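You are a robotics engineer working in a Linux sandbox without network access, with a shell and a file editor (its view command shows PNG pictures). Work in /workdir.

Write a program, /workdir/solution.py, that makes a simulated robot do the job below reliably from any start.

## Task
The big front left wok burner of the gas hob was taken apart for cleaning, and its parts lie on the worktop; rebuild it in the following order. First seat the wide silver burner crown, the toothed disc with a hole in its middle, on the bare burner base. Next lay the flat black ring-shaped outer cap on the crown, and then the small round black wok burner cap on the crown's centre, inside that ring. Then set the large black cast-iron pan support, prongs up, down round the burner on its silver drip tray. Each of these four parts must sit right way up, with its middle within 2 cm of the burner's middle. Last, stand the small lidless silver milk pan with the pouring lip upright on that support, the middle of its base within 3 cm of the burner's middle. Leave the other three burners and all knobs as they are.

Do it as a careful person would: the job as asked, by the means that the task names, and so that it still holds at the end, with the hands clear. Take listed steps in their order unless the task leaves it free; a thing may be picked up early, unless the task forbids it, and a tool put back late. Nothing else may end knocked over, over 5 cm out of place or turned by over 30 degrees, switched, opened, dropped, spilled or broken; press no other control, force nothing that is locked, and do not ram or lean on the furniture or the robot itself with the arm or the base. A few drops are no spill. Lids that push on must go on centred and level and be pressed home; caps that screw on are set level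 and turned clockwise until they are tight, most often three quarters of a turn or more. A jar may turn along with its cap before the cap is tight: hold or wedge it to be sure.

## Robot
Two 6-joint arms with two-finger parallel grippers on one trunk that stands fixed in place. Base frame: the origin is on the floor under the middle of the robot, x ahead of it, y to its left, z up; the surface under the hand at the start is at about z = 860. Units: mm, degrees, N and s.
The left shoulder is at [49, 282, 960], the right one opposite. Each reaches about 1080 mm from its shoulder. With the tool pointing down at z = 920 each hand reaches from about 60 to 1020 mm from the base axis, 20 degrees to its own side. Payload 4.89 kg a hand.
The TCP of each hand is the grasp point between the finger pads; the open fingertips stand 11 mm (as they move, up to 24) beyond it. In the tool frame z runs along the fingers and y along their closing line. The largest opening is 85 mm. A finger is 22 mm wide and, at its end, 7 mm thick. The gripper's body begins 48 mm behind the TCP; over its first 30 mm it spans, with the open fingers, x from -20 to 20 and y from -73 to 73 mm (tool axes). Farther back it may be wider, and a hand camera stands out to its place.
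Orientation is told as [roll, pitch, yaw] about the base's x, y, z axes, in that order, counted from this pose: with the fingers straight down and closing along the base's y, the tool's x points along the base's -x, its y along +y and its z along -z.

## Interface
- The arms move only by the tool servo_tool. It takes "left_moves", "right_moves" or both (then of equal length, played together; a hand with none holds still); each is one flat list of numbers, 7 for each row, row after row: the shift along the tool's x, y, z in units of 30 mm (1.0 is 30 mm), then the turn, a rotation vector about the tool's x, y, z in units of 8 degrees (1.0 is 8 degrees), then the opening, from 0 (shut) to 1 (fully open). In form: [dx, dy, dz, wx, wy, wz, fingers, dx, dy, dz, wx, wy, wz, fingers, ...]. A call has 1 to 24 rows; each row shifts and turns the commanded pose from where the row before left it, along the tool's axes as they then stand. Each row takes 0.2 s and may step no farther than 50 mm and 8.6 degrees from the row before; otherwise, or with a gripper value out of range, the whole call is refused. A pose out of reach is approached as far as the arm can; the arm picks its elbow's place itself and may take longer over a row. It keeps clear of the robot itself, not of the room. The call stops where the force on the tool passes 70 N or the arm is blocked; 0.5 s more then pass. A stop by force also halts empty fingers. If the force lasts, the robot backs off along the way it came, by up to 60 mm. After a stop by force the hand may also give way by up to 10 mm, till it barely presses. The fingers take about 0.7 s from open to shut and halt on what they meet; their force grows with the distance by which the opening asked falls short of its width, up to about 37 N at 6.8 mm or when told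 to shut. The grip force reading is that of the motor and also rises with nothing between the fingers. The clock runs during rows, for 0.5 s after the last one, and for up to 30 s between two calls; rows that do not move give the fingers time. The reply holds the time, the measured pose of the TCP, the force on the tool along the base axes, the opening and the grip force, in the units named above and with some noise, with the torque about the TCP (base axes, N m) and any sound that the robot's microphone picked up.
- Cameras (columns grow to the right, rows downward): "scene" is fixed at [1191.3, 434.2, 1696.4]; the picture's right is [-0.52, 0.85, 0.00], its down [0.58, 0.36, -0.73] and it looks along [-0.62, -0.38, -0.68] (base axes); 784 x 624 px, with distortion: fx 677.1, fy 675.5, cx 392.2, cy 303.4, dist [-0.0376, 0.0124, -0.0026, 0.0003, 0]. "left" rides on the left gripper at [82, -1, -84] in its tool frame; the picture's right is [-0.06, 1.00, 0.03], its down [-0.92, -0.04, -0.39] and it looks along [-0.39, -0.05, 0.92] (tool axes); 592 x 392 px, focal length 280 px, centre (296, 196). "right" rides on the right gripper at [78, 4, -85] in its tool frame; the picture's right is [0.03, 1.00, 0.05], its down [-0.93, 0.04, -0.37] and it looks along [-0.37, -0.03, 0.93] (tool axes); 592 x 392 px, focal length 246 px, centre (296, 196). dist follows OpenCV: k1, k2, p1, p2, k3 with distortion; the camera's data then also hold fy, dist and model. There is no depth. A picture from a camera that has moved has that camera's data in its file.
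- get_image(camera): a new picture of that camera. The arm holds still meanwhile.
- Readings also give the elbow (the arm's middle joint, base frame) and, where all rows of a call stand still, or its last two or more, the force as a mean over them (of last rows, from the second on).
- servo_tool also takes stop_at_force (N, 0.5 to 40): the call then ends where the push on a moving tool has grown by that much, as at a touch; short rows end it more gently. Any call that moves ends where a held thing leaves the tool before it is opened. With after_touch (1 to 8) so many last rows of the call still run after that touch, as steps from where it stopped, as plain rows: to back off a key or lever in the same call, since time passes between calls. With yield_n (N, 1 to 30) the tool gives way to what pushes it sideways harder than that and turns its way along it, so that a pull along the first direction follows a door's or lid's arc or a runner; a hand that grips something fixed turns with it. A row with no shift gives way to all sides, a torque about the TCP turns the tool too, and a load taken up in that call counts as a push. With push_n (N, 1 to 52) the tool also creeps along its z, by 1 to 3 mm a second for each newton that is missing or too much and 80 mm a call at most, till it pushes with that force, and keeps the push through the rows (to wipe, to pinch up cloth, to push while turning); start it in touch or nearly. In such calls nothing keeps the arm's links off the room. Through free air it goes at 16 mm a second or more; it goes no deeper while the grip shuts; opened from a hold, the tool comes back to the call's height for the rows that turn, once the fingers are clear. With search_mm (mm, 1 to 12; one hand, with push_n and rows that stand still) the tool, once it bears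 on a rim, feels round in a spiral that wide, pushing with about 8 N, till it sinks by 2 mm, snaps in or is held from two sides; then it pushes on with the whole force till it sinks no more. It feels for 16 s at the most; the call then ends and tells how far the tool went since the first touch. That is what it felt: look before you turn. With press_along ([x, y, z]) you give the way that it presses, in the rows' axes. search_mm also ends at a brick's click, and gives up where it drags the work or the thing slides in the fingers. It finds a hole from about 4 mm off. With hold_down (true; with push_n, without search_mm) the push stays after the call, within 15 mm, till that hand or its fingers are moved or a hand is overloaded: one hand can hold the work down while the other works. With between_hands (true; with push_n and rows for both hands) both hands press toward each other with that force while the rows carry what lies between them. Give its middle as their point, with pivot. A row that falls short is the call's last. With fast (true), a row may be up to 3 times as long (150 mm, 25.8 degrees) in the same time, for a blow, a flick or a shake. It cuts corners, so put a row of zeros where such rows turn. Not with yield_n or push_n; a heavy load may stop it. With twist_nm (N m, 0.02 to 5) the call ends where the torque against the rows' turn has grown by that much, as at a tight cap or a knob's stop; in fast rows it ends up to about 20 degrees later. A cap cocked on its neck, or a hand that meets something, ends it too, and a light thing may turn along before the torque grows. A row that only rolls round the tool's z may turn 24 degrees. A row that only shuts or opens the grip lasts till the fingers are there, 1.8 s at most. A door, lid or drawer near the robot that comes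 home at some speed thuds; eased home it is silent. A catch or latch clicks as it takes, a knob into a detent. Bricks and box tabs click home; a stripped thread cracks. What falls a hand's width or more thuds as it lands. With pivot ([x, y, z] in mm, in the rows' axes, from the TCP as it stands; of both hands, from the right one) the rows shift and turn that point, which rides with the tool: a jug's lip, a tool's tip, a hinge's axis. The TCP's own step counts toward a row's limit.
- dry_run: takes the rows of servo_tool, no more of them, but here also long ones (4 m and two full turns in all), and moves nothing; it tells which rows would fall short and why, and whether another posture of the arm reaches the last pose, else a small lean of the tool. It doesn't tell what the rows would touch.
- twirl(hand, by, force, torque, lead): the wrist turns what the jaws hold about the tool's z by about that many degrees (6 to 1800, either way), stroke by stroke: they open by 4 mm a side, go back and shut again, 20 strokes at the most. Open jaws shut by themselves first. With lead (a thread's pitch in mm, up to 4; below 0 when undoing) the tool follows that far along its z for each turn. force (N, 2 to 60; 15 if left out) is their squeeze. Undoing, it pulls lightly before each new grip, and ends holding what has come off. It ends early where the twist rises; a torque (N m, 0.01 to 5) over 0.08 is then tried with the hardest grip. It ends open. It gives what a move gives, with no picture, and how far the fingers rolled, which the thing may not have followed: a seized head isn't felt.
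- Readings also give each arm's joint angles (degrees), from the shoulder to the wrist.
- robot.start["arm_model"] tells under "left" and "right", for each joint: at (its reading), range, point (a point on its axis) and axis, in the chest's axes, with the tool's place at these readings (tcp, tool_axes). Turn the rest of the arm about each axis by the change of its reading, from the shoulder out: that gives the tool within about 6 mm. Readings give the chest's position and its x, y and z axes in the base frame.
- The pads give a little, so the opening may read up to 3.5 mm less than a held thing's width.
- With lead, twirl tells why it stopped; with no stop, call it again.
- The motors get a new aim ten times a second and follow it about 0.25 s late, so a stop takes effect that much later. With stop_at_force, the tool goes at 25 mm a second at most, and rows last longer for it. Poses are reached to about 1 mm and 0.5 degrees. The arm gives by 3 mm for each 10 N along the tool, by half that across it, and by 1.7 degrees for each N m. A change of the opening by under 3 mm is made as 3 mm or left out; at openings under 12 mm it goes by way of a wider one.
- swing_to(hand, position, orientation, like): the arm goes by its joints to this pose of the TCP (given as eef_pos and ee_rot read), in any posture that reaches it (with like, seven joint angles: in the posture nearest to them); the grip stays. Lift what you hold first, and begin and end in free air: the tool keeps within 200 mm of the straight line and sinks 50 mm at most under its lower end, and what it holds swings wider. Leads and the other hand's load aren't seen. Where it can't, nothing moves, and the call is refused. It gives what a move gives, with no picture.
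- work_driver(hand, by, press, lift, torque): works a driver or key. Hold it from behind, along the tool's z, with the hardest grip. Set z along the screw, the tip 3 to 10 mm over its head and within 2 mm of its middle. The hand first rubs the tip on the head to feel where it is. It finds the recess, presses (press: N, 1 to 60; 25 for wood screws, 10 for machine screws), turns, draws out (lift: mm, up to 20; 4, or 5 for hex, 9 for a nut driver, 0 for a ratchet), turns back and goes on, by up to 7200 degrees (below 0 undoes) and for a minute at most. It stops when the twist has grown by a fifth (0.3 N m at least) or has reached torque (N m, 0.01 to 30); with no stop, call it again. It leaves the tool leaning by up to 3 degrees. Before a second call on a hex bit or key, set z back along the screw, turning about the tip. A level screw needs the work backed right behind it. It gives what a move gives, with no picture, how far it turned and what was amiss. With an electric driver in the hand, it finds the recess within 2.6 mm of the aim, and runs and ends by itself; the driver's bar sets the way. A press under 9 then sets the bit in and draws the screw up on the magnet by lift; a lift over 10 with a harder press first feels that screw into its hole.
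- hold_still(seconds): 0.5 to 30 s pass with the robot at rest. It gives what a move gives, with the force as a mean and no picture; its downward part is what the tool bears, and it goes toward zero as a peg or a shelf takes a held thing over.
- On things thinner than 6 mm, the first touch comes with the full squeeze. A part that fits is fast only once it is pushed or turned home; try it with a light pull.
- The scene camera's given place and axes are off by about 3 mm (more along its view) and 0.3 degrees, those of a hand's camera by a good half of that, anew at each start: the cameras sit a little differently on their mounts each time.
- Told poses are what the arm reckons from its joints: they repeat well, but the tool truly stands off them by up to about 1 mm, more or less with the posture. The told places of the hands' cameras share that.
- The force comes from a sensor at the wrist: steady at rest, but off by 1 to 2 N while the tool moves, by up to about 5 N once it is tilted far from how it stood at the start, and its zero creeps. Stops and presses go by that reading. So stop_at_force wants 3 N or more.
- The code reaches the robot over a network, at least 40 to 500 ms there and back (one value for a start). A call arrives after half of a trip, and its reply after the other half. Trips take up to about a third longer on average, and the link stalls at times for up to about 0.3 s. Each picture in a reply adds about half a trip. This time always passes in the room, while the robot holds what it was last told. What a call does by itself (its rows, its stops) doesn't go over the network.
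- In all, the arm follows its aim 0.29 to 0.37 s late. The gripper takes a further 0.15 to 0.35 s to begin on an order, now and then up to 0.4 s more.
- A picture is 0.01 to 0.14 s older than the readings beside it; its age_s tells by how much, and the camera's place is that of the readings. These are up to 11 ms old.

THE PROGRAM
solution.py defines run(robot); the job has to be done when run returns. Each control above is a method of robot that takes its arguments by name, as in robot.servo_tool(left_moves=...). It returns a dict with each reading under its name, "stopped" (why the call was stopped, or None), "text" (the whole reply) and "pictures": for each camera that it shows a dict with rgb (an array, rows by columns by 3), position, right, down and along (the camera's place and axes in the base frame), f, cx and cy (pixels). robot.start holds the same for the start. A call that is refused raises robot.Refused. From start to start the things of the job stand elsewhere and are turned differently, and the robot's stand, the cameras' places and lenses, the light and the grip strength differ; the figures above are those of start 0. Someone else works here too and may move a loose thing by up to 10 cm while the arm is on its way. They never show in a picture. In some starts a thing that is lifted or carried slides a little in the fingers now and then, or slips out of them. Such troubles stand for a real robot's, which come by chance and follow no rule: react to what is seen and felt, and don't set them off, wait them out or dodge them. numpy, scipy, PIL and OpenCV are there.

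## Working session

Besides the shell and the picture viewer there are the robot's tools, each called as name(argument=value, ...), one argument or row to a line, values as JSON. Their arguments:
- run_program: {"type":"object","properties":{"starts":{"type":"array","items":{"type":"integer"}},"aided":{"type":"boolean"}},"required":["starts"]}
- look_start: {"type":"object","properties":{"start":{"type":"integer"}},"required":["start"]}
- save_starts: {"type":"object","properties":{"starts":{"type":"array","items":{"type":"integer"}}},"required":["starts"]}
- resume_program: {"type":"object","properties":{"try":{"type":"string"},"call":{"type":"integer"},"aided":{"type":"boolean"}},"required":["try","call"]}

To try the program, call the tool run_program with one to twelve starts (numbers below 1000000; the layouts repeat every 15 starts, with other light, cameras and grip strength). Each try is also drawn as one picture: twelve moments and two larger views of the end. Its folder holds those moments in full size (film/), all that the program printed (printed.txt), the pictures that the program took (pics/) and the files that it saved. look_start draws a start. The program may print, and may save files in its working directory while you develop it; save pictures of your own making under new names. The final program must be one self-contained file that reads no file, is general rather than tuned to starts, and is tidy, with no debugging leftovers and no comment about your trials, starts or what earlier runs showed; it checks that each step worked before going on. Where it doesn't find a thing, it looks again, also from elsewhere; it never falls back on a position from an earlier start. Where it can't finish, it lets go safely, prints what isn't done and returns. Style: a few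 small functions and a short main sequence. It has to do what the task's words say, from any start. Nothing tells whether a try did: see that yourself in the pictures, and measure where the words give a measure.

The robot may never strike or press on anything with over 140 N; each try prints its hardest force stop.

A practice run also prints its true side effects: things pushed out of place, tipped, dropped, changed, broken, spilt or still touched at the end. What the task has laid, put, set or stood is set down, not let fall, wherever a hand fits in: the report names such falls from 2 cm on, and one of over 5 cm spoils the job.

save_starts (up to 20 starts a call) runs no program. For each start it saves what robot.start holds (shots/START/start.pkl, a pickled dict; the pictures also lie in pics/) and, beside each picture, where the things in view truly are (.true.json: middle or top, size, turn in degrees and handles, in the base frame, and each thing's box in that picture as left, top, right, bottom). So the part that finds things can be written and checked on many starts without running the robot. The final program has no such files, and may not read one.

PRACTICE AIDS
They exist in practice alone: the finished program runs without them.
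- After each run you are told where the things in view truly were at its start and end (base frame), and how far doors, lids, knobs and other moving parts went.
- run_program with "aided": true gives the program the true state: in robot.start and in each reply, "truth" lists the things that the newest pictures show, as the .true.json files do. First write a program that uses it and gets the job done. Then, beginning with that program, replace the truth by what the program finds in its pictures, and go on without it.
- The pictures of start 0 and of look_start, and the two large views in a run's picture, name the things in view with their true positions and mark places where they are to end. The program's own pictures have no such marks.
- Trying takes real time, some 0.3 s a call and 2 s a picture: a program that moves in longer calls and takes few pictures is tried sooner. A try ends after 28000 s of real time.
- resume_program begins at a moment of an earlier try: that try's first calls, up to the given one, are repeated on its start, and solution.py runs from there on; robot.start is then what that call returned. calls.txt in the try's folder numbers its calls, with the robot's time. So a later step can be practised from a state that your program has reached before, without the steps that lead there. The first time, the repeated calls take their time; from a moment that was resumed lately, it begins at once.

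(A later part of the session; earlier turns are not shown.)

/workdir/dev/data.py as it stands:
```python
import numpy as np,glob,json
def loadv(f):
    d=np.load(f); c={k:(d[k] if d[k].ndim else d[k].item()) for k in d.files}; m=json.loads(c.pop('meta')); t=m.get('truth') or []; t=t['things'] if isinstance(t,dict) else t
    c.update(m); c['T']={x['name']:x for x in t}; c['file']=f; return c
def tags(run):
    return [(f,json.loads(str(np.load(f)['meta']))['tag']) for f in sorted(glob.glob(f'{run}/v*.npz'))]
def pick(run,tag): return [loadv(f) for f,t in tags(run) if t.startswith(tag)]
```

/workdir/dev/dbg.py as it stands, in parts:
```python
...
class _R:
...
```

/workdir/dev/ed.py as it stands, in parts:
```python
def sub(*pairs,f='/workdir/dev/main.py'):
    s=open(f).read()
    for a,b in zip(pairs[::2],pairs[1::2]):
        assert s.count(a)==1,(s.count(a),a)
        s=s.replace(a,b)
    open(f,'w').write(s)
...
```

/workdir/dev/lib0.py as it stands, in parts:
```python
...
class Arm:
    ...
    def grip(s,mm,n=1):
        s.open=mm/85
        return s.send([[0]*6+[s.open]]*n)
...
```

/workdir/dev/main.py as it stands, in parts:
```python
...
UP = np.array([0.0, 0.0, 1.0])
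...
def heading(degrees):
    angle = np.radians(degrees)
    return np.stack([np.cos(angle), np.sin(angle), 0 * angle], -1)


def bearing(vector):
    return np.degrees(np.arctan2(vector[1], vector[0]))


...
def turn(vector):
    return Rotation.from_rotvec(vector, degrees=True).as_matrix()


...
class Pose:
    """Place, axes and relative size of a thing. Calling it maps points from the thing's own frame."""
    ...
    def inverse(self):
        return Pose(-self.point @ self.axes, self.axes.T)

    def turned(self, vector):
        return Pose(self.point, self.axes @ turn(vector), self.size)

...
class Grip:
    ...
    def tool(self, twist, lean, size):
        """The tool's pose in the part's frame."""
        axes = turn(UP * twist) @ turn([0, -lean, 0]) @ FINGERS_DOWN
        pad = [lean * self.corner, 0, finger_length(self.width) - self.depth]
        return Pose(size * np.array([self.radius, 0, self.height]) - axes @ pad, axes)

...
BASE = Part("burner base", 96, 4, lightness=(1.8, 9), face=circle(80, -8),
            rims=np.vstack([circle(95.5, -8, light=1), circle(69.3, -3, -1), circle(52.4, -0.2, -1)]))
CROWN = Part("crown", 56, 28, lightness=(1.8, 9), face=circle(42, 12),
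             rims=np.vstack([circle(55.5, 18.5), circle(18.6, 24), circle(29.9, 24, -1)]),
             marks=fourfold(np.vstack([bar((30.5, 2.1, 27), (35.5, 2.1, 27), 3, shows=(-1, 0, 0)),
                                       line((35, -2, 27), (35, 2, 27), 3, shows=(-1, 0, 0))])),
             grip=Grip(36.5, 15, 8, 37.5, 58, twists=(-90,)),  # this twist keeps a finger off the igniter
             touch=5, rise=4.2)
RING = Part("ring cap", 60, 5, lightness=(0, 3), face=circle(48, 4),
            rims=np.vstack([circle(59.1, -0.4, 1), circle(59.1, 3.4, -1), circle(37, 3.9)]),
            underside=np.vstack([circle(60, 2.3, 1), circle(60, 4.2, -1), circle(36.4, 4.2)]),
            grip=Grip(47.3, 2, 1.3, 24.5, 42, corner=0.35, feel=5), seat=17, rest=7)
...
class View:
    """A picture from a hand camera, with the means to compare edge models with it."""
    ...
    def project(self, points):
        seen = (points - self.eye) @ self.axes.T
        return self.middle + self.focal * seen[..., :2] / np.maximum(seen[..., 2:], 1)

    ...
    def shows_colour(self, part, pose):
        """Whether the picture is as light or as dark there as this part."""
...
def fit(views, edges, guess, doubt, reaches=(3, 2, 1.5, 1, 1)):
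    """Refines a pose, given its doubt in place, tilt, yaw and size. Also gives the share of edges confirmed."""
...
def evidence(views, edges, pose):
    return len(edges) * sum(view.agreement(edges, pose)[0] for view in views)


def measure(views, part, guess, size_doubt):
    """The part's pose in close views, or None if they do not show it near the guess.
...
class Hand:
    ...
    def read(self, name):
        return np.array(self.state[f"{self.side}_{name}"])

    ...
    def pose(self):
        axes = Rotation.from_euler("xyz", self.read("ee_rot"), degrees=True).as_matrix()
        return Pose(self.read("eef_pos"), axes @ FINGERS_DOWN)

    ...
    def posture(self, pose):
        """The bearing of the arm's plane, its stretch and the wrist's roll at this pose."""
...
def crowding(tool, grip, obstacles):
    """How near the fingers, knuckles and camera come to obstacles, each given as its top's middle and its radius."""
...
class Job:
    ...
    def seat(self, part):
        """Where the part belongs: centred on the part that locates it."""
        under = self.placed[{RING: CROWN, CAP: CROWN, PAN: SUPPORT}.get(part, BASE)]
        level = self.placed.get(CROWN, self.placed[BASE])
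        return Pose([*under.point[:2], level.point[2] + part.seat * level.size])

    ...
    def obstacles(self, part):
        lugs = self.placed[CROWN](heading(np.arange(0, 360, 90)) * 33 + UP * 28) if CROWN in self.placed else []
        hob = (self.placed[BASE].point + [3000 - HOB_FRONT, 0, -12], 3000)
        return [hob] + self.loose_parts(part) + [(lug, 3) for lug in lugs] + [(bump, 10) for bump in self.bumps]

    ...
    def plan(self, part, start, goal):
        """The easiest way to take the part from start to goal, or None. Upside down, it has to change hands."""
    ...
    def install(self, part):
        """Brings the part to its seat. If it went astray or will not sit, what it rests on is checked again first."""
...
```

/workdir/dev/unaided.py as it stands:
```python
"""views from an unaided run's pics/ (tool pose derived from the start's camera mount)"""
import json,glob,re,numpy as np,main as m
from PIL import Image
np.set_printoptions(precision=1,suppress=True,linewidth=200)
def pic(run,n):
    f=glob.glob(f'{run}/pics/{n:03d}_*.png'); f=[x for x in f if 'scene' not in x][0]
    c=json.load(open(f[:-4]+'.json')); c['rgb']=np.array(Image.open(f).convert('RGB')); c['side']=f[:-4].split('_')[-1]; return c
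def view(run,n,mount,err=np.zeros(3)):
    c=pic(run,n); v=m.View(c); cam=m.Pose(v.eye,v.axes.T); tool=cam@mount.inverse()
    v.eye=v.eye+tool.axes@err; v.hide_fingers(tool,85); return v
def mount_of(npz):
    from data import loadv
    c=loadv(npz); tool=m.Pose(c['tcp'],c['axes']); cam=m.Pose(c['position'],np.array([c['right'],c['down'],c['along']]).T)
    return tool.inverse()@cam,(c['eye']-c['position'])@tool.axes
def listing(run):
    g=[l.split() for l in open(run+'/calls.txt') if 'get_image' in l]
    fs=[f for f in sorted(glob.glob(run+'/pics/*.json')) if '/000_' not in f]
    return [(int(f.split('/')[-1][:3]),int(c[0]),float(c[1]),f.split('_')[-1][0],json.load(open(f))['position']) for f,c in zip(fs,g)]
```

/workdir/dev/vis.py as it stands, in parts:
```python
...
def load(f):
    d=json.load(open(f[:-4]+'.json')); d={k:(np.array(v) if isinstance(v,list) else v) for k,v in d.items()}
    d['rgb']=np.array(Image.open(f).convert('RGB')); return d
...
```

View /tmp/a.png

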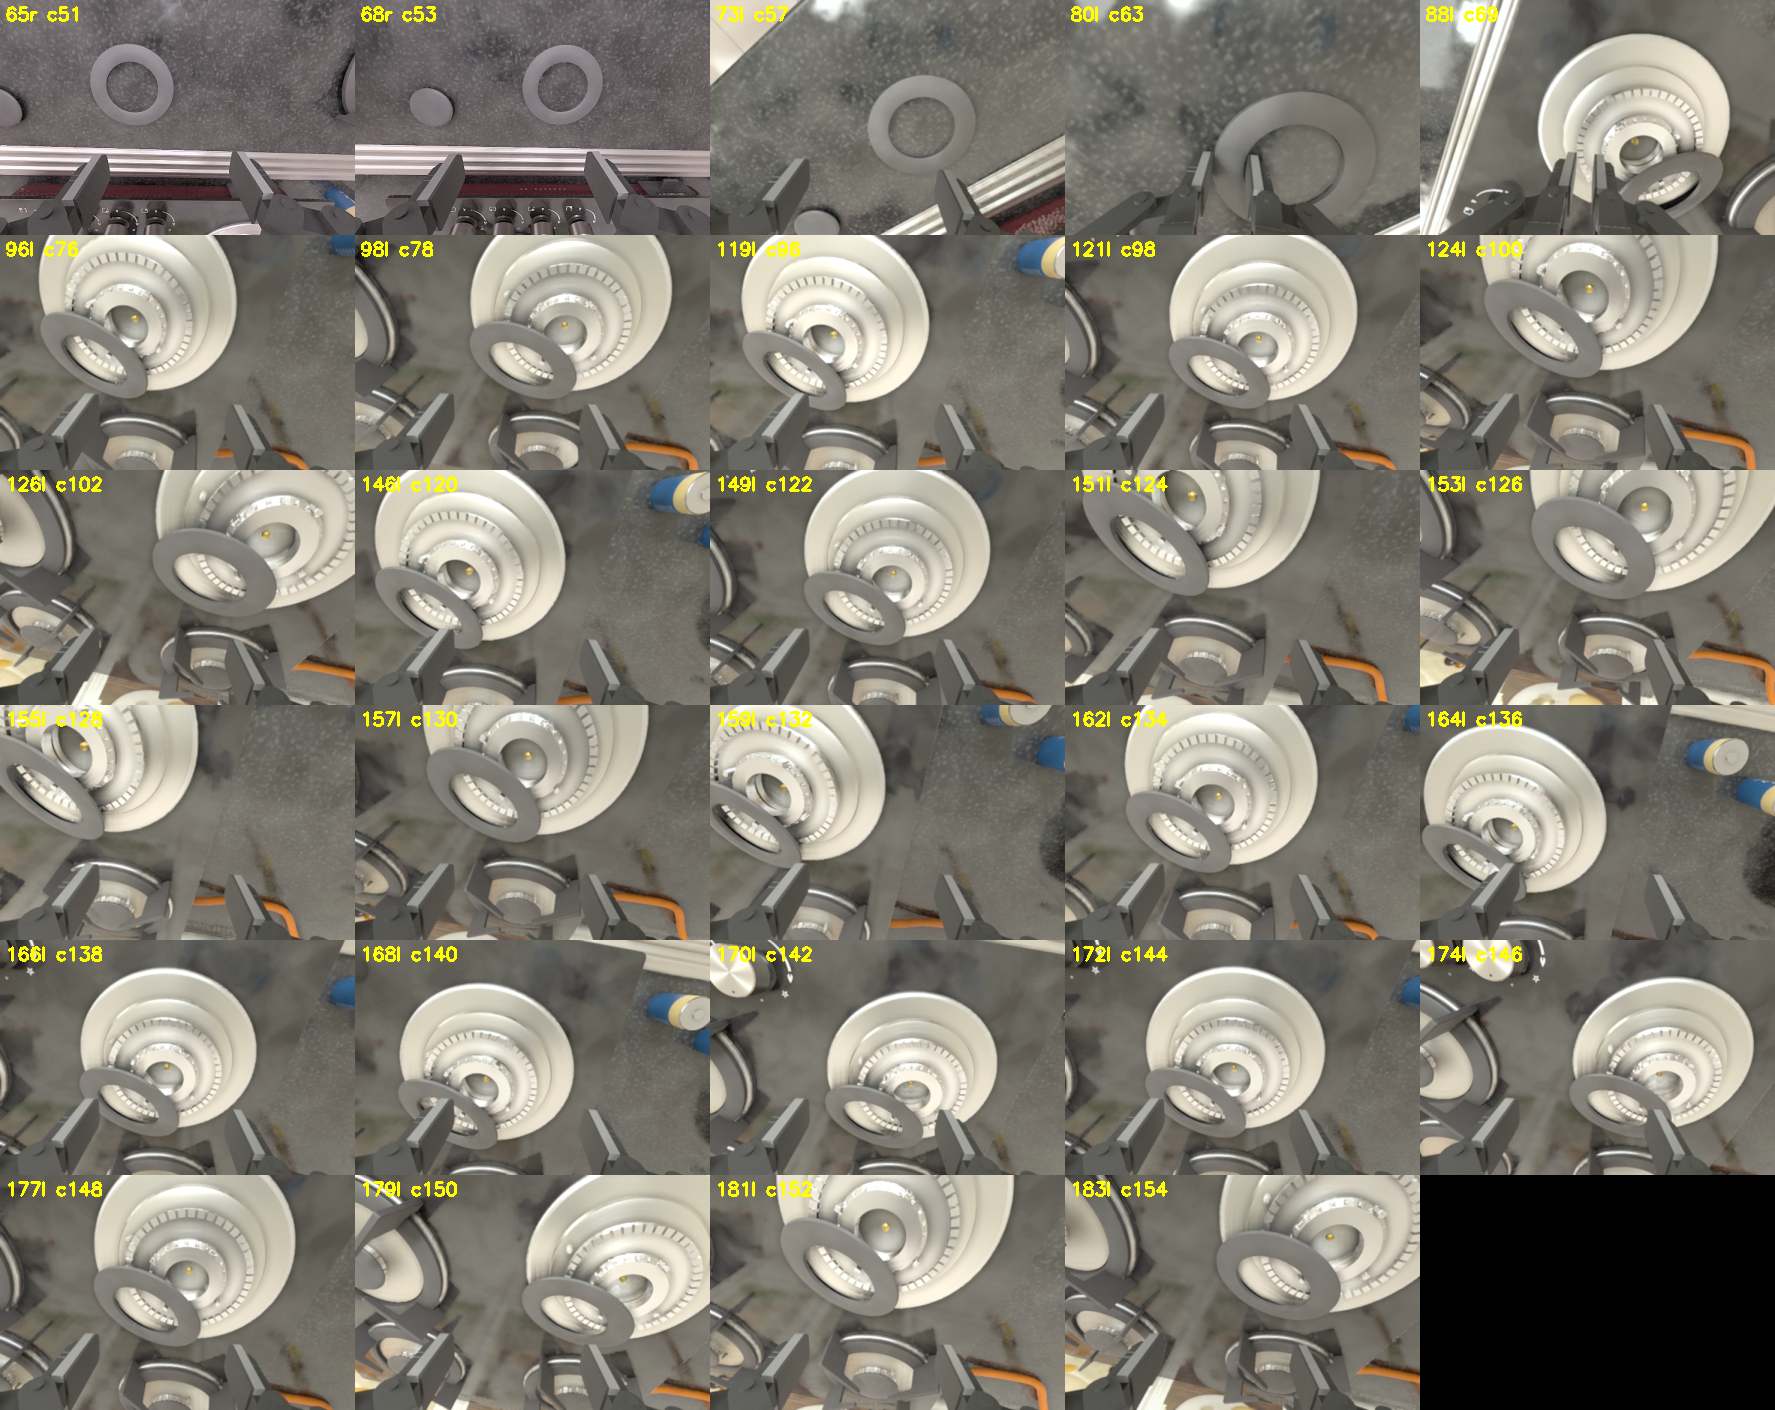

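```bash
cd /workdir/dev && cat case.py | head -40; cat mk.sh; cat dbg.py | head -80; cat ed.py; ls ../shots | head -50 | tr '\n' ' '
```

```text
import json,glob,numpy as np,main as m
from data import loadv
P={p.name:p for p in m.PARTS+(m.BASE,)}
def view(run,n):
    c=loadv(f'{run}/v{n:03d}.npz'); v=m.View(c); v.eye=c['eye']; v.hide_fingers(m.Pose(c['tcp'],c['axes']),c['gap']); v.c=c; return v
def pose(x): return x and m.Pose(x[0],np.array(x[1]),x[2])
def cases(pat,kind):
    for f in sorted(glob.glob(f'/workdir/runs/{pat}/cases.jsonl')):
        for l in open(f):
            c=json.loads(l)
            if c['kind']==kind:
                c['run']=f[:-12]; c['P']=P[c['part']]
                for k in ('guess','result','tool','held'):
                    if k in c: c[k]=pose(c[k])
                yield c
#!/bin/sh
cd /workdir && cat dev/main.py dev/dbg.py > solution.py && python -c "import solution"


# ======== development wrapper
import json as _json, time as _time
np.set_printoptions(precision=1, suppress=True, linewidth=200)
_S = dict(n=0, truth={}, t=0)
_TN = {'crown':('wok burner crown',14.2),'ring cap':('ring-shaped outer burner cap',2.1),'centre cap':('wok burner cap',4.5),'pan support':('large pan support',27.8),'milk pan':('milk pan',49.2),'burner base':('wok burner base',0)}
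def _log(*a):
    with open('log.txt', 'a') as f: print('%5.0f' % _S['t'], *a, file=f)
def _p(p): return None if p is None else '%s tilt %.1f yaw %.0f size %.3f' % (p.point, p.tilt, bearing(p.axes[:, 0]), p.size)
def _true(part):
    t = _S['truth'].get(_TN[part.name][0])
    if not t: return ''
    c = np.array(t.get('centre', t.get('top'))) - UP * _TN[part.name][1]
    if part is PAN: c += -heading(t['yaw']) * 76 + heading(t['yaw'] + 90) * 3
    return '| TRUE %s tilt %s yaw %s' % (c, t.get('tilt'), t.get('yaw'))
class _R:
    def __init__(s, r): s.r = r
    def __getattr__(s, k): return getattr(s.r, k)
    def swing_to(s, **k):
        try: return s.r.swing_to(**k)
        except s.r.Refused as e: _log('     refused', e); raise
    def get_image(s, camera):
        r = s.r.get_image(camera=camera); _S['pic'] = r['pictures'][camera]
        t = r.get('truth') or []; t = t['things'] if isinstance(t, dict) else t
        _S['truth'] = {x['name']: x for x in t}; return r
def _wrap(owner, name, after):
    f = globals()[name] if owner is None else getattr(owner, name)
    def g(*a, **k):
        _S['fits'] = [] if name.startswith('measure') else _S.get('fits', [])
        r = f(*a, **k); after(r, *a, **k); return r
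    if owner is None: globals()[name] = g
    else: setattr(owner, name, g)
def _look(v, h):
    _S['n'] += 1; v.n = _S['n']
    np.savez_compressed('v%03d.npz' % v.n, meta=_json.dumps(dict(tag='', side=h.side, truth=list(_S['truth'].values()), gap=float(h.read('finger_gap')))), tcp=h.pose.point, axes=h.pose.axes, eye=v.eye, **_S['pic'])
def _send(ok, h, rows, **k):
    _S['t'] = h.state['time_s']
    if 'like' in k: _log('     swing', h.side, ok, h.pose.point, h.read('joint angles'), 'gap', h.read('finger_gap'))
    if not ok: _log('     stop', (h.state['stopped'] or ' ' * 11 + 'REFUSED')[11:75], h.pose.point, 'F', h.read('ft_force'), 'gap', h.read('finger_gap'))
def _go(ok, h, goal, *a, **k):
    e = h.pose.point - goal.point
    if ok and np.linalg.norm(e) > 2.5: _log('     SHORT', e)
    if h.pose.tilt < 125: _log('     side', h.side, ok, e, turn_vector(h.pose.axes.T @ goal.axes), h.read('joint angles'), 'gap', h.read('finger_gap'), h.read('ft_force'))
    if k.get('step') == 1.2: _log('     slow end - aim', e, 'F', h.read('ft_force'))
def _rec(kind, **k):
    with open('cases.jsonl', 'a') as f: print(_json.dumps(dict(kind=kind, **{a: ([b.point.tolist(), b.axes.tolist(), b.size] if isinstance(b, Pose) else b) for a, b in k.items()})), file=f)
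_sh = lambda n: ' '.join('%.2f' % s for s in _S['fits'][-n:])
_wrap(Hand, 'look', _look); _wrap(Hand, 'send', _send); _wrap(Hand, 'go', _go)
def _fit(r, views, edges, guess, doubt, *a):
    _S['fits'].append(r[1])
    if doubt == (3, 0.5, 0.5, 0): _log('   pre v%d' % views[0].n, r[0].point - guess.point, '%.2f' % r[1])
_wrap(None, 'fit', _fit); _wrap(None, 'likeliest', lambda r, f: _S.update(share=r[1]))
_wrap(None, 'sightings', lambda r, v, part, h: (_log(' sighted v%d' % v[0].n, part.name, *[p.point.round() for p in r[:5]]), _rec('sight', views=[x.n for x in v], part=part.name, heights=list(h))))
_wrap(None, 'measure', lambda r, v, part, g, **k: (_log(' measure v%d' % v[0].n, part.name, _p(r), 'sh %.2f' % _S['share'], _true(part)), _rec('measure', views=[x.n for x in v], part=part.name, guess=g, result=r, **k)))
_wrap(None, 'measure_held', lambda r, v, part, tool, held: (_log('   held v%d' % v.n, _p(r and tool @ r), 'slid', r and r.point - held.point, r and turn_vector(r.axes @ held.axes.T), 'sh', _sh(4), _true(part)), _rec('held', views=[v.n], part=part.name, tool=tool, held=held, result=r)))
_wrap(Job, 'plan', lambda r, j, part, s, g: _log(' plan', part.name, r and (r.hand.side, 'sides %.0f %.0f lean %.0f twist %.0f' % (bearing(r.start.axes[:, 0]), bearing(r.goal.axes[:, 0]), 180 - r.grip.tilt, bearing(r.grip.axes[:, 1]) - 90)), 'goal', g.point))
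_wrap(Job, 'take', lambda r, j, part, p: _log('   take', bool(r), 'gap', p.hand.read('finger_gap'), 'N', p.hand.read('finger_force'), 'off', p.hand.pose.point - (p.start @ p.grip).point))
_wrap(Job, 'is_seated', lambda r, j, part, p: across(p.point - j.seat(part).point) < 40 and _log('SEATED' if r else 'NOT SEATED', part.name, p.point - j.seat(part).point, 'tilt %.1f' % p.tilt))
Part.__repr__ = lambda s: s.name
_run = run
def run(robot):
    _run(_R(robot)); print('end', _S['t'], 's,', _S['n'], 'pictures')
def sub(*pairs,f='/workdir/dev/main.py'):
    s=open(f).read()
    for a,b in zip(pairs[::2],pairs[1::2]):
        assert s.count(a)==1,(s.count(a),a)
        s=s.replace(a,b)
    open(f,'w').write(s)
def block(start,end,new,f='/workdir/dev/main.py'):
    s=open(f).read(); a=s.index(start); b=s.index(end,a+1) if end else len(s)
    open(f,'w').write(s[:a]+new+s[b:])
0 1 10 1000 1001 1002 1003 1004 1005 1006 1007 1008 1009 1010 1011 1012 1013 1014 1015 1016 1017 1018 1019 11 12 13 14 15 16 17 18 19 2 3 4 5 6 7 8 9 
```

save_starts(
  starts=[2000],
)

```text
shots/2000: start.pkl, pics/000_scene.true.json, pics/000_right.true.json, pics/000_left.true.json
```

```bash
cd /workdir/dev && cat > t18.py <<'E'
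import pickle,numpy as np,main as m,dataclasses
from unaided import *
st=pickle.load(open('../shots/2000/start.pkl','rb'))
class R: start=st
job=m.Job(R)
h=job.hands[0]; c=st['pictures']['left']
mount=h.pose.inverse()@m.Pose(c['position'],np.array([c['right'],c['down'],c['along']]).T)
run='../runs/040_start2000'
V=lambda *ns:[view(run,n,mount) for n in ns]
job.placed[m.BASE]=m.Pose([877,96,937]); job.placed[m.CROWN]=m.Pose([877,95,938],m.turn(m.UP*56)); job.worktop=867
job.sighted={p:[] for p in m.PARTS}
if __name__=='__main__':
    for ns,g in (((96,98),[877,95,955]),((119,121),[877,95,950]),((124,126),[900,60,940]),((181,183),[916,57,942])):
        p=m.measure(V(*ns),m.RING,m.Pose(g),2); print(ns,p and (p.point,p.tilt,p.axes[:,2],p.size))
    for hand in job.hands:
      for lean in range(0,65,5):
        best=[]
        for tw in (90,-90):
          for s in (1,-1):
            for side in range(0,360,15):
                t=p.turned(m.UP*side)@m.RING.grip.tool(tw,s*lean,1)+m.UP*30
                _,stretch,roll=hand.posture(t)
                if abs(roll)<160: best.append((round(stretch),round(roll),round(m.bearing(p.turned(m.UP*side).axes[:,0])),tw,s,round(m.crowding(t+m.UP*-30,m.RING.grip,job.obstacles(m.RING)))))
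        print(hand.side,lean,sorted(best)[:3])
E
python t18.py
```

```text
(96, 98) None
(119, 121) None
(124, 126) (array([931.2,  57.5, 945.3]), np.float64(157.95259754024715), array([-0.3,  0.2, -0.9]), np.float64(0.9975707181830148))
(181, 183) NoneTraceback (most recent call last):
  File "/workdir/dev/t18.py", line 21, in <module>
    t=p.turned(m.UP*side)@m.RING.grip.tool(tw,s*lean,1)+m.UP*30
      ^^^^^^^^
AttributeError: 'NoneType' object has no attribute 'turned'
```

```bash
cd /workdir/dev && python - <<'E'
from t18 import *
import cv2
# camera error
errs=[]
for n in (96,98,119,121,124,126,146,149):
    c=pic(run,n); v=m.View(c); tool=m.Pose(v.eye,v.axes.T)@mount.inverse()
    seen=m.fit([v],m.FINGERS,tool,(4,0,0,0),(12,8,5,3,2,1.5))[0]; errs.append((tool.point-seen.point)@tool.axes)
err=np.median(errs,0); print(err)
V=lambda *ns:[view(run,n,mount,err) for n in ns]
g=m.Pose([926,57,948],m.turn(m.heading(-38+90)*22))
t=[]
for ns in ((96,98),(119,121),(124,126),(146,149),(151,153),(177,179),(181,183)):
    vs=V(*ns)
    a=m.fit(vs,m.RING.edges,g,(10,10,0,2),(6,4,3,2,1.5,1,1)); b=m.fit(vs,m.RING.underside,a[0],(3,3,0,2))
    print(ns,a[0].point,'%.1f %.3f sh %.2f ev %.0f'%(a[0].tilt,a[0].size,a[1],m.evidence(vs,m.RING.edges,a[0])),'| under',b[0].point,'%.1f %.3f sh %.2f ev %.0f'%(b[0].tilt,b[0].size,b[1],m.evidence(vs,m.RING.underside,b[0])),[v.shows_colour(m.RING,a[0]) for v in vs])
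for n in (88,124,183):
    im=pic(run,n)['rgb'][:,:,::-1]; v=V(n)[0]; x,y=np.int32(v.project(g.point)); im=cv2.copyMakeBorder(im,150,150,150,150,0)[y+30:y+270,x+30:x+270]
    t.append(cv2.resize(np.clip(255*(im/255.)**0.6,0,255).astype(np.uint8),None,fx=2.2,fy=2.2,interpolation=cv2.INTER_CUBIC))
cv2.imwrite('/tmp/a.png',np.hstack(t))
E
```

```text
[ 2.3 -0.9 -5.2]
(96, 98) [926.   58.2 947. ] 22.0 1.006 sh 0.67 ev 263 | under [925.4  58.4 946.7] 22.0 0.992 sh 0.64 ev 280 [np.True_, np.True_]
(119, 121) [925.9  58.1 947.3] 22.2 1.003 sh 0.49 ev 247 | under [925.7  58.2 946.4] 21.9 0.994 sh 0.62 ev 270 [np.True_, np.True_]
(124, 126) [926.5  58.3 946.9] 22.1 1.007 sh 0.66 ev 263 | under [926.1  58.3 946.1] 22.1 0.996 sh 0.60 ev 277 [np.True_, np.True_]
(146, 149) [926.3  58.1 946.7] 22.0 1.007 sh 0.70 ev 250 | under [926.   58.1 945.9] 22.1 0.997 sh 0.67 ev 266 [np.True_, np.True_]
(151, 153) [926.2  58.3 946.9] 22.1 1.005 sh 0.65 ev 264 | under [925.7  58.6 946.3] 22.0 0.994 sh 0.57 ev 281 [np.True_, np.True_]
(177, 179) [926.3  58.2 947.2] 22.0 1.005 sh 0.68 ev 266 | under [926.1  58.2 946.3] 22.1 0.995 sh 0.61 ev 282 [np.True_, np.True_]
(181, 183) [926.2  58.3 947.1] 22.1 1.005 sh 0.67 ev 276 | under [925.8  58.3 946.2] 22.1 0.995 sh 0.59 ev 283 [np.True_, np.True_]
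```

View /tmp/a.png

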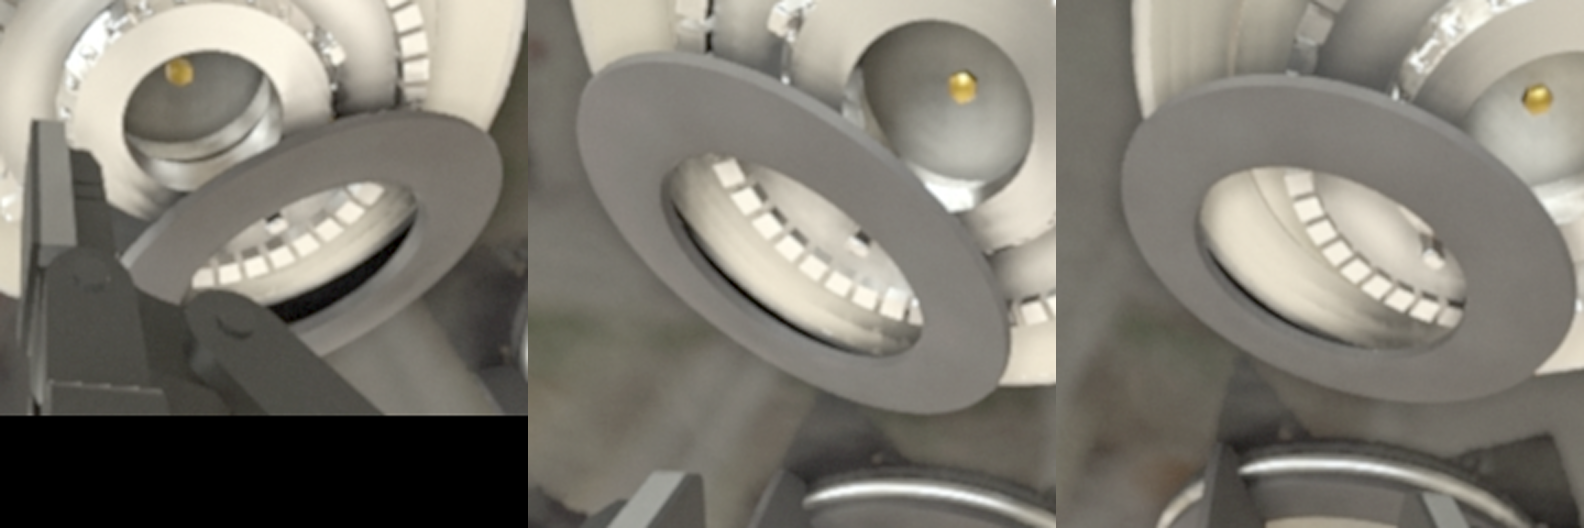

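```bash
cd /workdir/dev && python - <<'E'
from t18 import *
p=m.Pose([926.2,58.3,947],m.turn(m.heading(-38+90)*22))
for hand in job.hands:
  for lean in range(20,55,5):
    best=[]
    for tw in (90,-90):
      for s in (1,-1):
        for side in range(0,360,15):
            t=p.turned(m.UP*side)@m.RING.grip.tool(tw,s*lean,1)
            _,stretch,roll=hand.posture(t+m.UP*30)
            if abs(roll)<160: best.append((round(stretch),round(hand.posture(t)[1]),round(roll),round(m.bearing(p.turned(m.UP*side).axes[:,0])),tw,s,round(m.crowding(t,m.RING.grip,job.obstacles(m.RING)))))
    print(hand.side,lean,sorted(best)[:4])
E
python - <<'E'
import pickle
st=pickle.load(open('/workdir/shots/2000/start.pkl','rb'))
print(st['arm_model']['left'])
E
```

```text
left 20 [(880, 871, 13, 88, -90, 1, 0), (881, 872, -151, 103, 90, -1, 3), (881, 872, -28, -134, 90, 1, 0), (881, 872, 29, 103, -90, 1, 3)]
left 25 [(858, 849, 12, 88, -90, 1, 0), (859, 850, -28, -134, 90, 1, 0), (859, 850, 152, -134, -90, -1, 0), (862, 852, -151, 103, 90, -1, 0)]
left 30 [(837, 827, 11, 88, -90, 1, 0), (838, 829, -28, -134, 90, 1, 0), (838, 829, 152, -134, -90, -1, 0), (839, 831, -13, -121, 90, 1, 5)]
left 35 [(815, 806, 10, 88, -90, 1, 0), (816, 807, -29, -134, 90, 1, 0), (816, 807, 151, -134, -90, -1, 0), (817, 808, -13, -121, 90, 1, 2)]
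left 40 [(795, 786, -28, -134, 90, 1, 0), (795, 786, 9, 88, -90, 1, 0), (795, 786, 152, -134, -90, -1, 0), (796, 787, -14, -121, 90, 1, 0)]
left 45 [(775, 766, -28, -134, 90, 1, 0), (775, 766, -14, -121, 90, 1, 0), (775, 766, 152, -134, -90, -1, 0), (775, 767, 7, 88, -90, 1, 0)]
left 50 [(754, 747, -14, -121, 90, 1, 0), (755, 747, -28, -134, 90, 1, 0), (755, 747, 152, -134, -90, -1, 0), (756, 748, -7, 73, -90, 1, 0)]
right 20 [(865, 857, -18, -92, 90, 1, 24), (866, 858, -140, 151, 90, -1, 24), (866, 858, 40, 151, -90, 1, 24), (867, 859, -3, -77, 90, 1, 30)]
right 25 [(845, 837, -19, -92, 90, 1, 22), (845, 838, -4, -77, 90, 1, 28), (846, 837, -141, 151, 90, -1, 24), (846, 837, 39, 151, -90, 1, 24)]
right 30 [(824, 817, -6, -77, 90, 1, 25), (825, 817, 19, 134, -90, 1, 21), (825, 818, -143, 151, 90, -1, 22), (825, 818, 37, 151, -90, 1, 22)]
right 35 [(804, 797, -8, -77, 90, 1, 22), (804, 797, 17, 134, -90, 1, 19), (806, 799, -146, 151, 90, -1, 21), (806, 799, 34, 151, -90, 1, 21)]
right 40 [(785, 778, -9, -77, 90, 1, 19), (785, 778, 14, 134, -90, 1, 17), (788, 781, -149, 151, 90, -1, 20), (788, 781, 31, 151, -90, 1, 20)]
right 45 [(767, 761, -11, -77, 90, 1, 15), (767, 761, 11, 134, -90, 1, 14), (771, 765, -152, 151, 90, -1, 18), (771, 765, 28, 151, -90, 1, 18)]
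right 50 [(751, 746, -12, -77, 90, 1, 11), (752, 746, 8, 134, -90, 1, 11), (756, 751, -157, 151, 90, -1, 16), (756, 751, 23, 151, -90, 1, 16)]
{'at': [4.48, 6.93, 0.0, 81.47, 88.44, 89.99, 4.5], 'range': [[-170.0, 170.0], [-95.0, 112.0], [0.0, 0.0], [2.0, 164.0], [-66.0, 273.0], [-170.0, 170.0], [-175.0, 175.0]], 'point': [[60.0, 420.0, 0.0], [49.2, 282.4, 0.0], [49.2, 282.4, 0.0], [110.5, 409.0, 421.9], [501.2, 378.4, 432.9], [491.3, 251.8, 432.9], [591.0, 244.0, 333.0]], 'axis': [[0.0, 0.0, -1.0], [0.0781, 0.9969, 0.0], [0.0, 0.0, 0.0], [0.0781, 0.9969, 0.0], [-0.0781, -0.9969, 0.0], [0.9969, -0.0781, 0.0008], [-0.0008, 0.0002, 1.0]], 'slides': [False, False, False, False, False, False, False], 'tcp': [591.1, 243.9, 190.9], 'tool_axes': [[-1.0, -0.0003, -0.0008], [-0.0003, 1.0, -0.0002], [0.0008, -0.0002, -1.0]]}
```

```bash
cd /workdir/dev && python - <<'E'
from ed import sub
sub("leans: tuple = tuple(range(-30, 31, 5))","leans: tuple = tuple(range(-50, 31, 5))  # below zero, the camera rises",
    "pad = [lean * self.corner, 0,","pad = [max(lean * self.corner, -10.5), 0,")
E
cat > t19.py <<'E'
import pickle,json,glob,numpy as np,importlib
import main,main_v10
TN={'crown':('wok burner crown',14.2),'ring cap':('ring-shaped outer burner cap',2.1),'centre cap':('wok burner cap',4.5),'pan support':('large pan support',27.8),'milk pan':('milk pan',49.2),'burner base':('wok burner base',0)}
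rng=np.random.default_rng(0)
def plans(m,s,shift):
    st=pickle.load(open(f'../shots/{s}/start.pkl','rb'))
    class R: start=st
    T={}
    for f in glob.glob(f'../shots/{s}/pics/*.true.json'):
        t=json.load(open(f)); t=t['things'] if isinstance(t,dict) else t
        T.update({x['name']:x for x in t})
    def true(p):
        t=T[TN[p.name][0]]; c=np.array(t.get('centre',t.get('top')))-m.UP*TN[p.name][1]
        if p is m.PAN: c-=m.heading(t['yaw'])*76
        return m.Pose(c,m.turn(m.UP*(t['yaw']+(45 if p is m.SUPPORT else 0))))
    job=m.Job(R); job.placed[m.BASE]=true(m.BASE); job.worktop=job.placed[m.BASE].point[2]-70
    job.sighted={p:[true(p)] for p in m.PARTS}; out=[]
    for p in m.PARTS:
        pl=job.plan(p,true(p)+shift,job.seat(p))
        out.append(pl and f"{pl.hand.side[0]}{np.degrees(np.arcsin(-pl.grip.axes[2,0])):.0f}")
        job.placed[p]=pl.goal if pl else job.seat(p)
    return out
for s in range(15):
    for k in range(3):
        sh=main.heading(rng.uniform(0,360))*90*(k>0)
        a,b=plans(main_v10,s,sh),plans(main,s,sh)
        if a!=b or k==0: print(s,k,a,'' if a==b else b)
E
python t19.py
```

```text
0 0 ['l-0', 'l-0', 'l5', 'l-0', 'r-38'] 
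1 0 ['l-0', 'l-0', 'l-0', 'l-0', 'r-38'] 
2 0 ['l-0', 'l-0', 'l-0', 'l-0', 'r-38'] 
3 0 ['l-0', 'l-0', 'l-0', 'l-0', 'r-38'] 
4 0 ['l-0', 'l-0', 'l-0', 'l-0', 'r-38'] 
5 0 ['l-0', 'l-0', 'l5', 'l-0', 'r-38'] 
6 0 ['l-0', 'l-0', 'l-0', 'l-0', 'r-38'] 
7 0 ['l-0', 'l-0', 'l-0', 'l-0', 'r-38'] 
8 0 ['l-0', 'l-0', 'l5', 'l-0', 'r-38'] 
9 0 ['l-0', 'l-0', 'l5', 'l-0', 'r-38'] 
10 0 ['l10', 'l10', 'l15', 'l-0', 'r-38'] 
11 0 ['l-0', 'l-0', 'l-0', 'l-0', 'r-38'] 
12 0 ['l5', 'l-0', 'l10', 'l-0', 'r-38'] 
13 0 ['l-0', 'l-0', 'l-0', 'l-0', 'r-38'] 
14 0 ['l-0', 'l-0', 'l-10', 'l-0', 'r-38'] 
```

```bash
cd /workdir/dev && cat > t20.py <<'E'
import pickle,json,glob,numpy as np
import main,main_v10
from multiprocessing import Pool
def f(s):
  res=[]
  for m in (main_v10,main):
    st=pickle.load(open(f'../shots/{s}/start.pkl','rb'))
    class R: start=st
    T={}
    for f in glob.glob(f'../shots/{s}/pics/*.true.json'):
        t=json.load(open(f)); t=t['things'] if isinstance(t,dict) else t
        T.update({x['name']:x for x in t})
    job=m.Job(R); b=job.placed[m.BASE]=m.Pose(T['wok burner base']['top']); job.worktop=b.point[2]-70
    job.sighted={p:[] for p in m.PARTS}; job.placed[m.CROWN]=b
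    o=''
    for part,off,z,tilt in ((m.RING,62,10,22),(m.CAP,72,3,35),(m.CROWN,35,0,10),(m.SUPPORT,50,8,14)):
        for side in range(0,360,45):
            p=m.Pose(b.point+m.heading(side)*off+m.UP*z,m.turn(m.heading(side+90)*tilt))
            pl=job.plan(part,p,job.seat(part))
            o+=f"{np.degrees(np.arcsin(-pl.grip.axes[2,0])):4.0f}" if pl else '   X'
        o+=' |'
    res.append(o)
  return res
with Pool(6) as P:
    for s,r in zip((0,1,5,10,12,13),P.map(f,(0,1,5,10,12,13))): print(f'{s:2d}',r[0],'\n  ',r[1])
E
python t20.py; ./mk.sh
```

```text
 0    X  25  -0  -0  -0  -0  25  30 |   X  30   5   5   5   5 -25   X |  25 -10  -0  -0  -0  -0  15  20 |  30  10  10  -0  -0  -0  15  30 | 
    -40  25  -0  -0  -0  -0  25  30 |   X  30   5   5   5   5 -25 -45 |  25 -10  -0  -0  -0  -0  15  20 |  30  10  10  -0  -0  -0  15  30 |
 1   30  15  -0  -0  -0  -0  -0  25 |   X  25  -0  -0  -0  -0   5   X |  10  -0  -0  -0  -0  -0  -0  -0 |  20  -0  -0  -0  -0  -0  -0  15 | 
     30  15  -0  -0  -0  -0  -0  25 | -50  25  -0  -0  -0  -0   5 -40 |  10  -0  -0  -0  -0  -0  -0  -0 |  20  -0  -0  -0  -0  -0  -0  15 |
 5    X  25  -0  -0  -0  -0  25  30 |   X  30   5   5   5   5 -25   X |  25 -10  -0  -0  -0  -0  15  20 |  30  10   5  -0  -0  -0  10  25 | 
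    -35  25  -0  -0  -0  -0  25  30 |   X  30   5   5   5   5 -25 -50 |  25 -10  -0  -0  -0  -0  15  20 |  30  10   5  -0  -0  -0  10  25 |
10    X  30  10  10 -10  10  30   X |   X   X -20 -20 -15 -20 -30   X |  30  25 -15  20  20  15  25  30 |   X  30  15  -0  15   5  20  30 | 
    -45  30  10  10 -10  10  30 -35 |   X -40 -20 -20 -15 -20 -30 -45 |  30  25 -15  20  20  15  25  30 |   X  30  15  -0  15   5  20 -40 |
12    X  30  -0   5  -0  -0  30   X |   X   X -10 -10 -10 -10  25   X |  30 -20   5   5   5   5  20  25 |   X  30  15  -0   5  -0  15   X | 
    -45  30  -0   5  -0  -0  30 -45 |   X -50 -10 -10 -10 -10  25   X |  30 -20   5   5   5   5  20  25 |   X  30  15  -0   5  -0  15 -50 |
13    X  30  -0  -0  -0  -0  10   X |   X  30  -0  -0   5  -0  20   X |  20 -10  -0  -0  -0  -0  -0  15 |  30  20   5  -0  -0  -0  10  25 | 
    -40  30  -0  -0  -0  -0  10 -35 |   X  30  -0  -0   5  -0  20 -50 |  20 -10  -0  -0  -0  -0  -0  15 |  30  20   5  -0  -0  -0  10  25 |
```

run_program(
  starts=[2000],
  aided=true,
)

```text
start 2000: the program ran to its end; ended at 435 s after 229 calls; force stops 0; side effects: none; picture: runs/042_start2000/film.png
truly, at the start (base frame, mm): wok burner crown middle [541.0, 110.0, 882.0], turned -30.0 degrees; wok burner base top [877.0, 96.0, 937.0], turned -93.0 degrees; ring-shaped outer burner cap middle [565.0, -89.0, 869.0], turned 75.0 degrees; wok burner head top [541.0, 110.0, 887.0], turned -30.0 degrees; wok burner cap middle [592.0, -283.0, 872.0], turned -67.0 degrees; large pan support middle [537.0, 311.0, 895.0], turned 2.0 degrees; wok burner drip tray top [877.0, 96.0, 925.0], turned -93.0 degrees; milk pan middle [457.0, -500.0, 917.0], turned -111.0 degrees; wok burner top [537.0, 311.0,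 923.0], turned 3.0 degrees; back right burner knob middle [773.0, -183.0, 946.0], turned to 0.0 degrees (shut 0.0, open 180.0); small burner knob middle [770.0, -244.0, 946.0], turned to 0.0 degrees (shut 0.0, open 180.0); battery middle [789.0, 301.0, 898.0], turned -143.0 degrees; back left burner knob middle [776.0, -122.0, 946.0], turned to 0.0 degrees (shut 0.0, open 180.0); back right burner knob top middle [773.0, -183.0, 933.0], slid to -0.0 (shut 0.0, open 3.0); small burner knob top middle [770.0, -244.0, 933.0], slid to -0.0 (shut 0.0, open 3.0); back left burner knob top middle [776.0, -122.0, 933.0], slid to -0.0 (shut 0.0, open 3.0)
truly, at the end (base frame, mm): wok burner crown middle [878.0, 97.0, 952.0], turned 100.0 degrees; wok burner base top [877.0, 96.0, 937.0], turned -93.0 degrees; ring-shaped outer burner cap middle [879.0, 97.0, 957.0], turned 165.0 degrees; wok burner head top [878.0, 97.0, 957.0], turned 100.0 degrees; wok burner cap middle [877.0, 96.0, 962.0], turned -56.0 degrees; large pan support middle [880.0, 96.0, 953.0], turned 5.0 degrees; wok burner drip tray top [877.0, 96.0, 925.0], turned -93.0 degrees; milk pan middle [863.0, 26.0, 1030.0], turned -101.0 degrees; wok burner top [880.0, 96.0, 981.0], turned 6.0 degrees; sponge middle [495.0, 621.0, 884.0]; measuring jug middle [455.0, -801.0, 940.0], turned -127.0 degrees
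truly, parts that move: back right burner knob turns from 0 (shut) to 180 (open) degrees: 0 at the start, 0 to 0 on the way, 0 at the end; small burner knob turns from 0 (shut) to 180 (open) degrees: 0 at the start, 0 to 0 on the way, 0 at the end; back left burner knob turns from 0 (shut) to 180 (open) degrees: 0 at the start, 0 to 0 on the way, 0 at the end; back right burner knob top slides from 0 (shut) to 3 (open) mm: -0 at the start, -0 to -0 on the way, -0 at the end; small burner knob top slides from 0 (shut) to 3 (open) mm: -0 at the start, -0 to -0 on the way, -0 at the end; back left burner knob top slides from 0 (shut) to 3 (open) mm: -0 at the start, -0 to -0 on the way, -0 at the end; wok burner knob turns from 0 (shut) to 180 (open) degrees: 0 at the start, 0 to 0 on the way, 0 at the end; wok burner knob top slides from 0 (shut) to 3 (open) mm: -0 at the start, -0 to -0 on the way, -0 at the end
end 434.9 s, 64 pictures
```

```bash
cd /workdir/runs/042_start2000; grep -v "sighted\|slow end" log.txt | sed -n '8,48p' | cut -c1-200
```

```text
   75  measure v14 crown None sh 0.24 | TRUE [607.  120.  867.8] tilt 0 yaw 32.0
  108  measure v23 crown [607.2 120.4 867.3] tilt 0.5 yaw 127 size 1.004 sh 0.88 | TRUE [607.  120.  867.8] tilt 0 yaw 32.0
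  116  measure v25 burner base [877.9  97.1 937.9] tilt 0.1 yaw -0 size 1.000 sh 0.81 | TRUE [877.  96. 937.] tilt None yaw -93.0
  116  plan crown ('left', 'sides 82 150 lean 0 twist -90') goal [877.9  97.1 937.9]
  127    pre v27 [-0.3 -0.2 -0.1] 0.89
  136    held v28 [607.8 121.4 867. ] tilt 0.4 yaw 82 size 1.004 slid [-0.7  1.3  0.6] [-0.4  0.3 -0.2] sh 0.77 0.76 0.73 0.74 | TRUE [607.  121.  867.8] tilt 0 yaw 33.0
  136    take True gap 40.0 N 55.0 off [-0.3 -0.2  0.3]
  147    held v29 [877.6  99.6 981.3] tilt 0.5 yaw 151 size 1.004 slid [-0.5  0.   0. ] [ 0.1 -0.2 -0.6] sh 0.74 0.71 0.75 0.75 | TRUE [877.   99.  981.8] tilt 0 yaw 101.0
  155      stop row 14 (left hand): the force on the tool changed by as much as  [847.  114.  967.6] F [ 0.4  0.3 -1.1] gap 39.6
  165  measure v30 crown [878.3  96.9 937.1] tilt 0.3 yaw -166 size 1.004 sh 0.75 | TRUE [878.   96.  937.8] tilt 0 yaw 100.0
  165 SEATED crown [ 0.4 -0.1 -0.8] tilt 0.3
  171      SHORT [ 0.   0.6 -2.6]
  177  measure v32 ring cap [564.1 -90.2 867.3] tilt 0.1 yaw 0 size 0.996 sh 0.98 | TRUE [565.  -89.  866.9] tilt 0 yaw 75.0
  177  plan ring cap ('left', 'sides 60 150 lean 0 twist -90') goal [878.3  96.9 954.2]
  187      SHORT [-0.9 -0.5 -2.6]
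  188    pre v34 [1.  1.3 0.3] 0.95
  196      stop row 13 (left hand): the force on the tool changed by as much as  [588.7 -48.  889.6] F [0.  0.2 1.2] gap 42.5
  199    held v35 [565.4 -88.5 866.8] tilt 0.6 yaw 60 size 0.996 slid [-0.1  0.4  0.2] [0.7 0.4 0. ] sh 0.71 0.70 0.68 0.72 | TRUE [565.  -89.  867.9] tilt 0 yaw 75.0
  199    take True gap 22.9 N 52.7 off [ 1.   1.4 -0.2]
  211    held v36 [877.4  97.1 982.7] tilt 0.4 yaw 150 size 0.996 slid [ 0.6  1.1 -1.5] [-0.5 -0.2  0. ] sh 0.54 0.55 0.76 0.58 | TRUE [878.   97.  981.9] tilt 0 yaw 165.0
  216      stop row 8 (left hand): the force on the tool changed by as much as w [839.2 119.7 989.9] F [-0.3 -0.4 -0.2] gap 22.9
  218    held v37 [878.5  97.  975.8] tilt 0.1 yaw 150 size 0.996 slid [-0.3 -0.1  0.3] [-0.1  0.2  0. ] sh 0.76 0.55 0.76 0.75 | TRUE [879.   96.  974.9] tilt 0 yaw 165.0
  224      stop row 12 (left hand): the force on the tool changed by as much as  [838.9 120.4 985.6] F [-0.2  0.7  1.1] gap 22.9
  233  measure v38 ring cap [878.8  97.4 955. ] tilt 0.8 yaw 150 size 0.996 sh 0.76 | TRUE [879.   97.  954.9] tilt 0 yaw 165.0
  233 SEATED ring cap [0.4 0.3 0.8] tilt 0.8
  239      SHORT [-1.9 -1.9 -0.3]
  244  measure v40 centre cap [ 591.1 -283.7  866.5] tilt 0.3 yaw -0 size 1.000 sh 0.98 | TRUE [ 592.  -283.   867.5] tilt 0 yaw -67.0
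  244  plan centre cap ('left', 'sides -135 -120 lean 5 twist 90') goal [878.4  97.1 957.2]
  255    pre v42 [1.2 0.7 1.4] 0.93
  264    held v43 [ 591.8 -282.6  869.2] tilt 1.4 yaw -135 size 1.000 slid [ 0.8 -0.  -2.6] [ 0.2 -1.8 -0. ] sh 0.89 0.94 0.94 0.84 | TRUE [ 592.  -283.   867.5] tilt 2 yaw -67.0
  264    take True gap 59.6 N 55.0 off [1.5 0.3 0.2]
  276    held v44 [879.1  96.9 982.8] tilt 4.5 yaw -120 size 1.000 slid [-1.7 -0.2  1.5] [ 0.1 -2.6 -0. ] sh 0.79 0.70 0.74 0.68 | TRUE [878.   97.  983.5] tilt 3 yaw -54.0
  282      stop row 12 (left hand): the force on the tool changed by as much as  [878.4  97.9 982. ] F [-0.6  0.1  0.3] gap 59.6
  291  measure v45 centre cap [877.1  99.5 961.4] tilt 5.5 yaw -120 size 1.000 sh 0.81 | TRUE [877.   98.  960.5] tilt 5 yaw -54.0
  291  measure v45 ring cap [878.3  98.  955.2] tilt 0.4 yaw 150 size 0.996 sh 0.81 | TRUE [879.   97.  954.9] tilt 0 yaw 165.0
  291 NOT SEATED centre cap [-0.8  1.8  4.2] tilt 5.5
  291  plan centre cap ('left', 'sides 60 60 lean 10 twist -90') goal [877.9  97.7 957.2]
  296    pre v47 [-0.2 -0.5  0.8] 0.76
  306    held v48 [876.8  99.2 961.3] tilt 4.6 yaw 60 size 1.000 slid [ 0.3  0.2 -0.2] [ 0.7 -0.7 -0.1] sh 0.88 0.85 0.84 0.88 | TRUE [877.   98.  960.5] tilt 5 yaw -54.0
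  306    take True gap 59.6 N 54.6 off [-0.2 -0.7 -0.2]
  308      stop row 5 (left hand): the held thing left the tool; the commanded p [ 875.7   97.7 1002.6] F [-0.4  0.1 -1.2] gap 48.1
```

```bash
cd /workdir && cat dev/main.py dev/dbg.py > solution.py && cat >> solution.py <<'E'
def run(robot):
    job = Job(_R(robot))
    job.placed[BASE] = Pose([877.5, 96.5, 937.5]); job.worktop = 867.5
    job.placed[CROWN] = Pose([877.3, 95.5, 937.5], turn(UP * 61))
    job.origins = {CROWN: Pose([541, 110, 867.5]), RING: Pose([565, -89, 867])}
    job.placed[RING] = Pose([916, 57, 942])
    try:
        job.install(RING)
    except Unfinished as e: print(e)
    print(open('log.txt').read())
E
```

```text
(no output)
```

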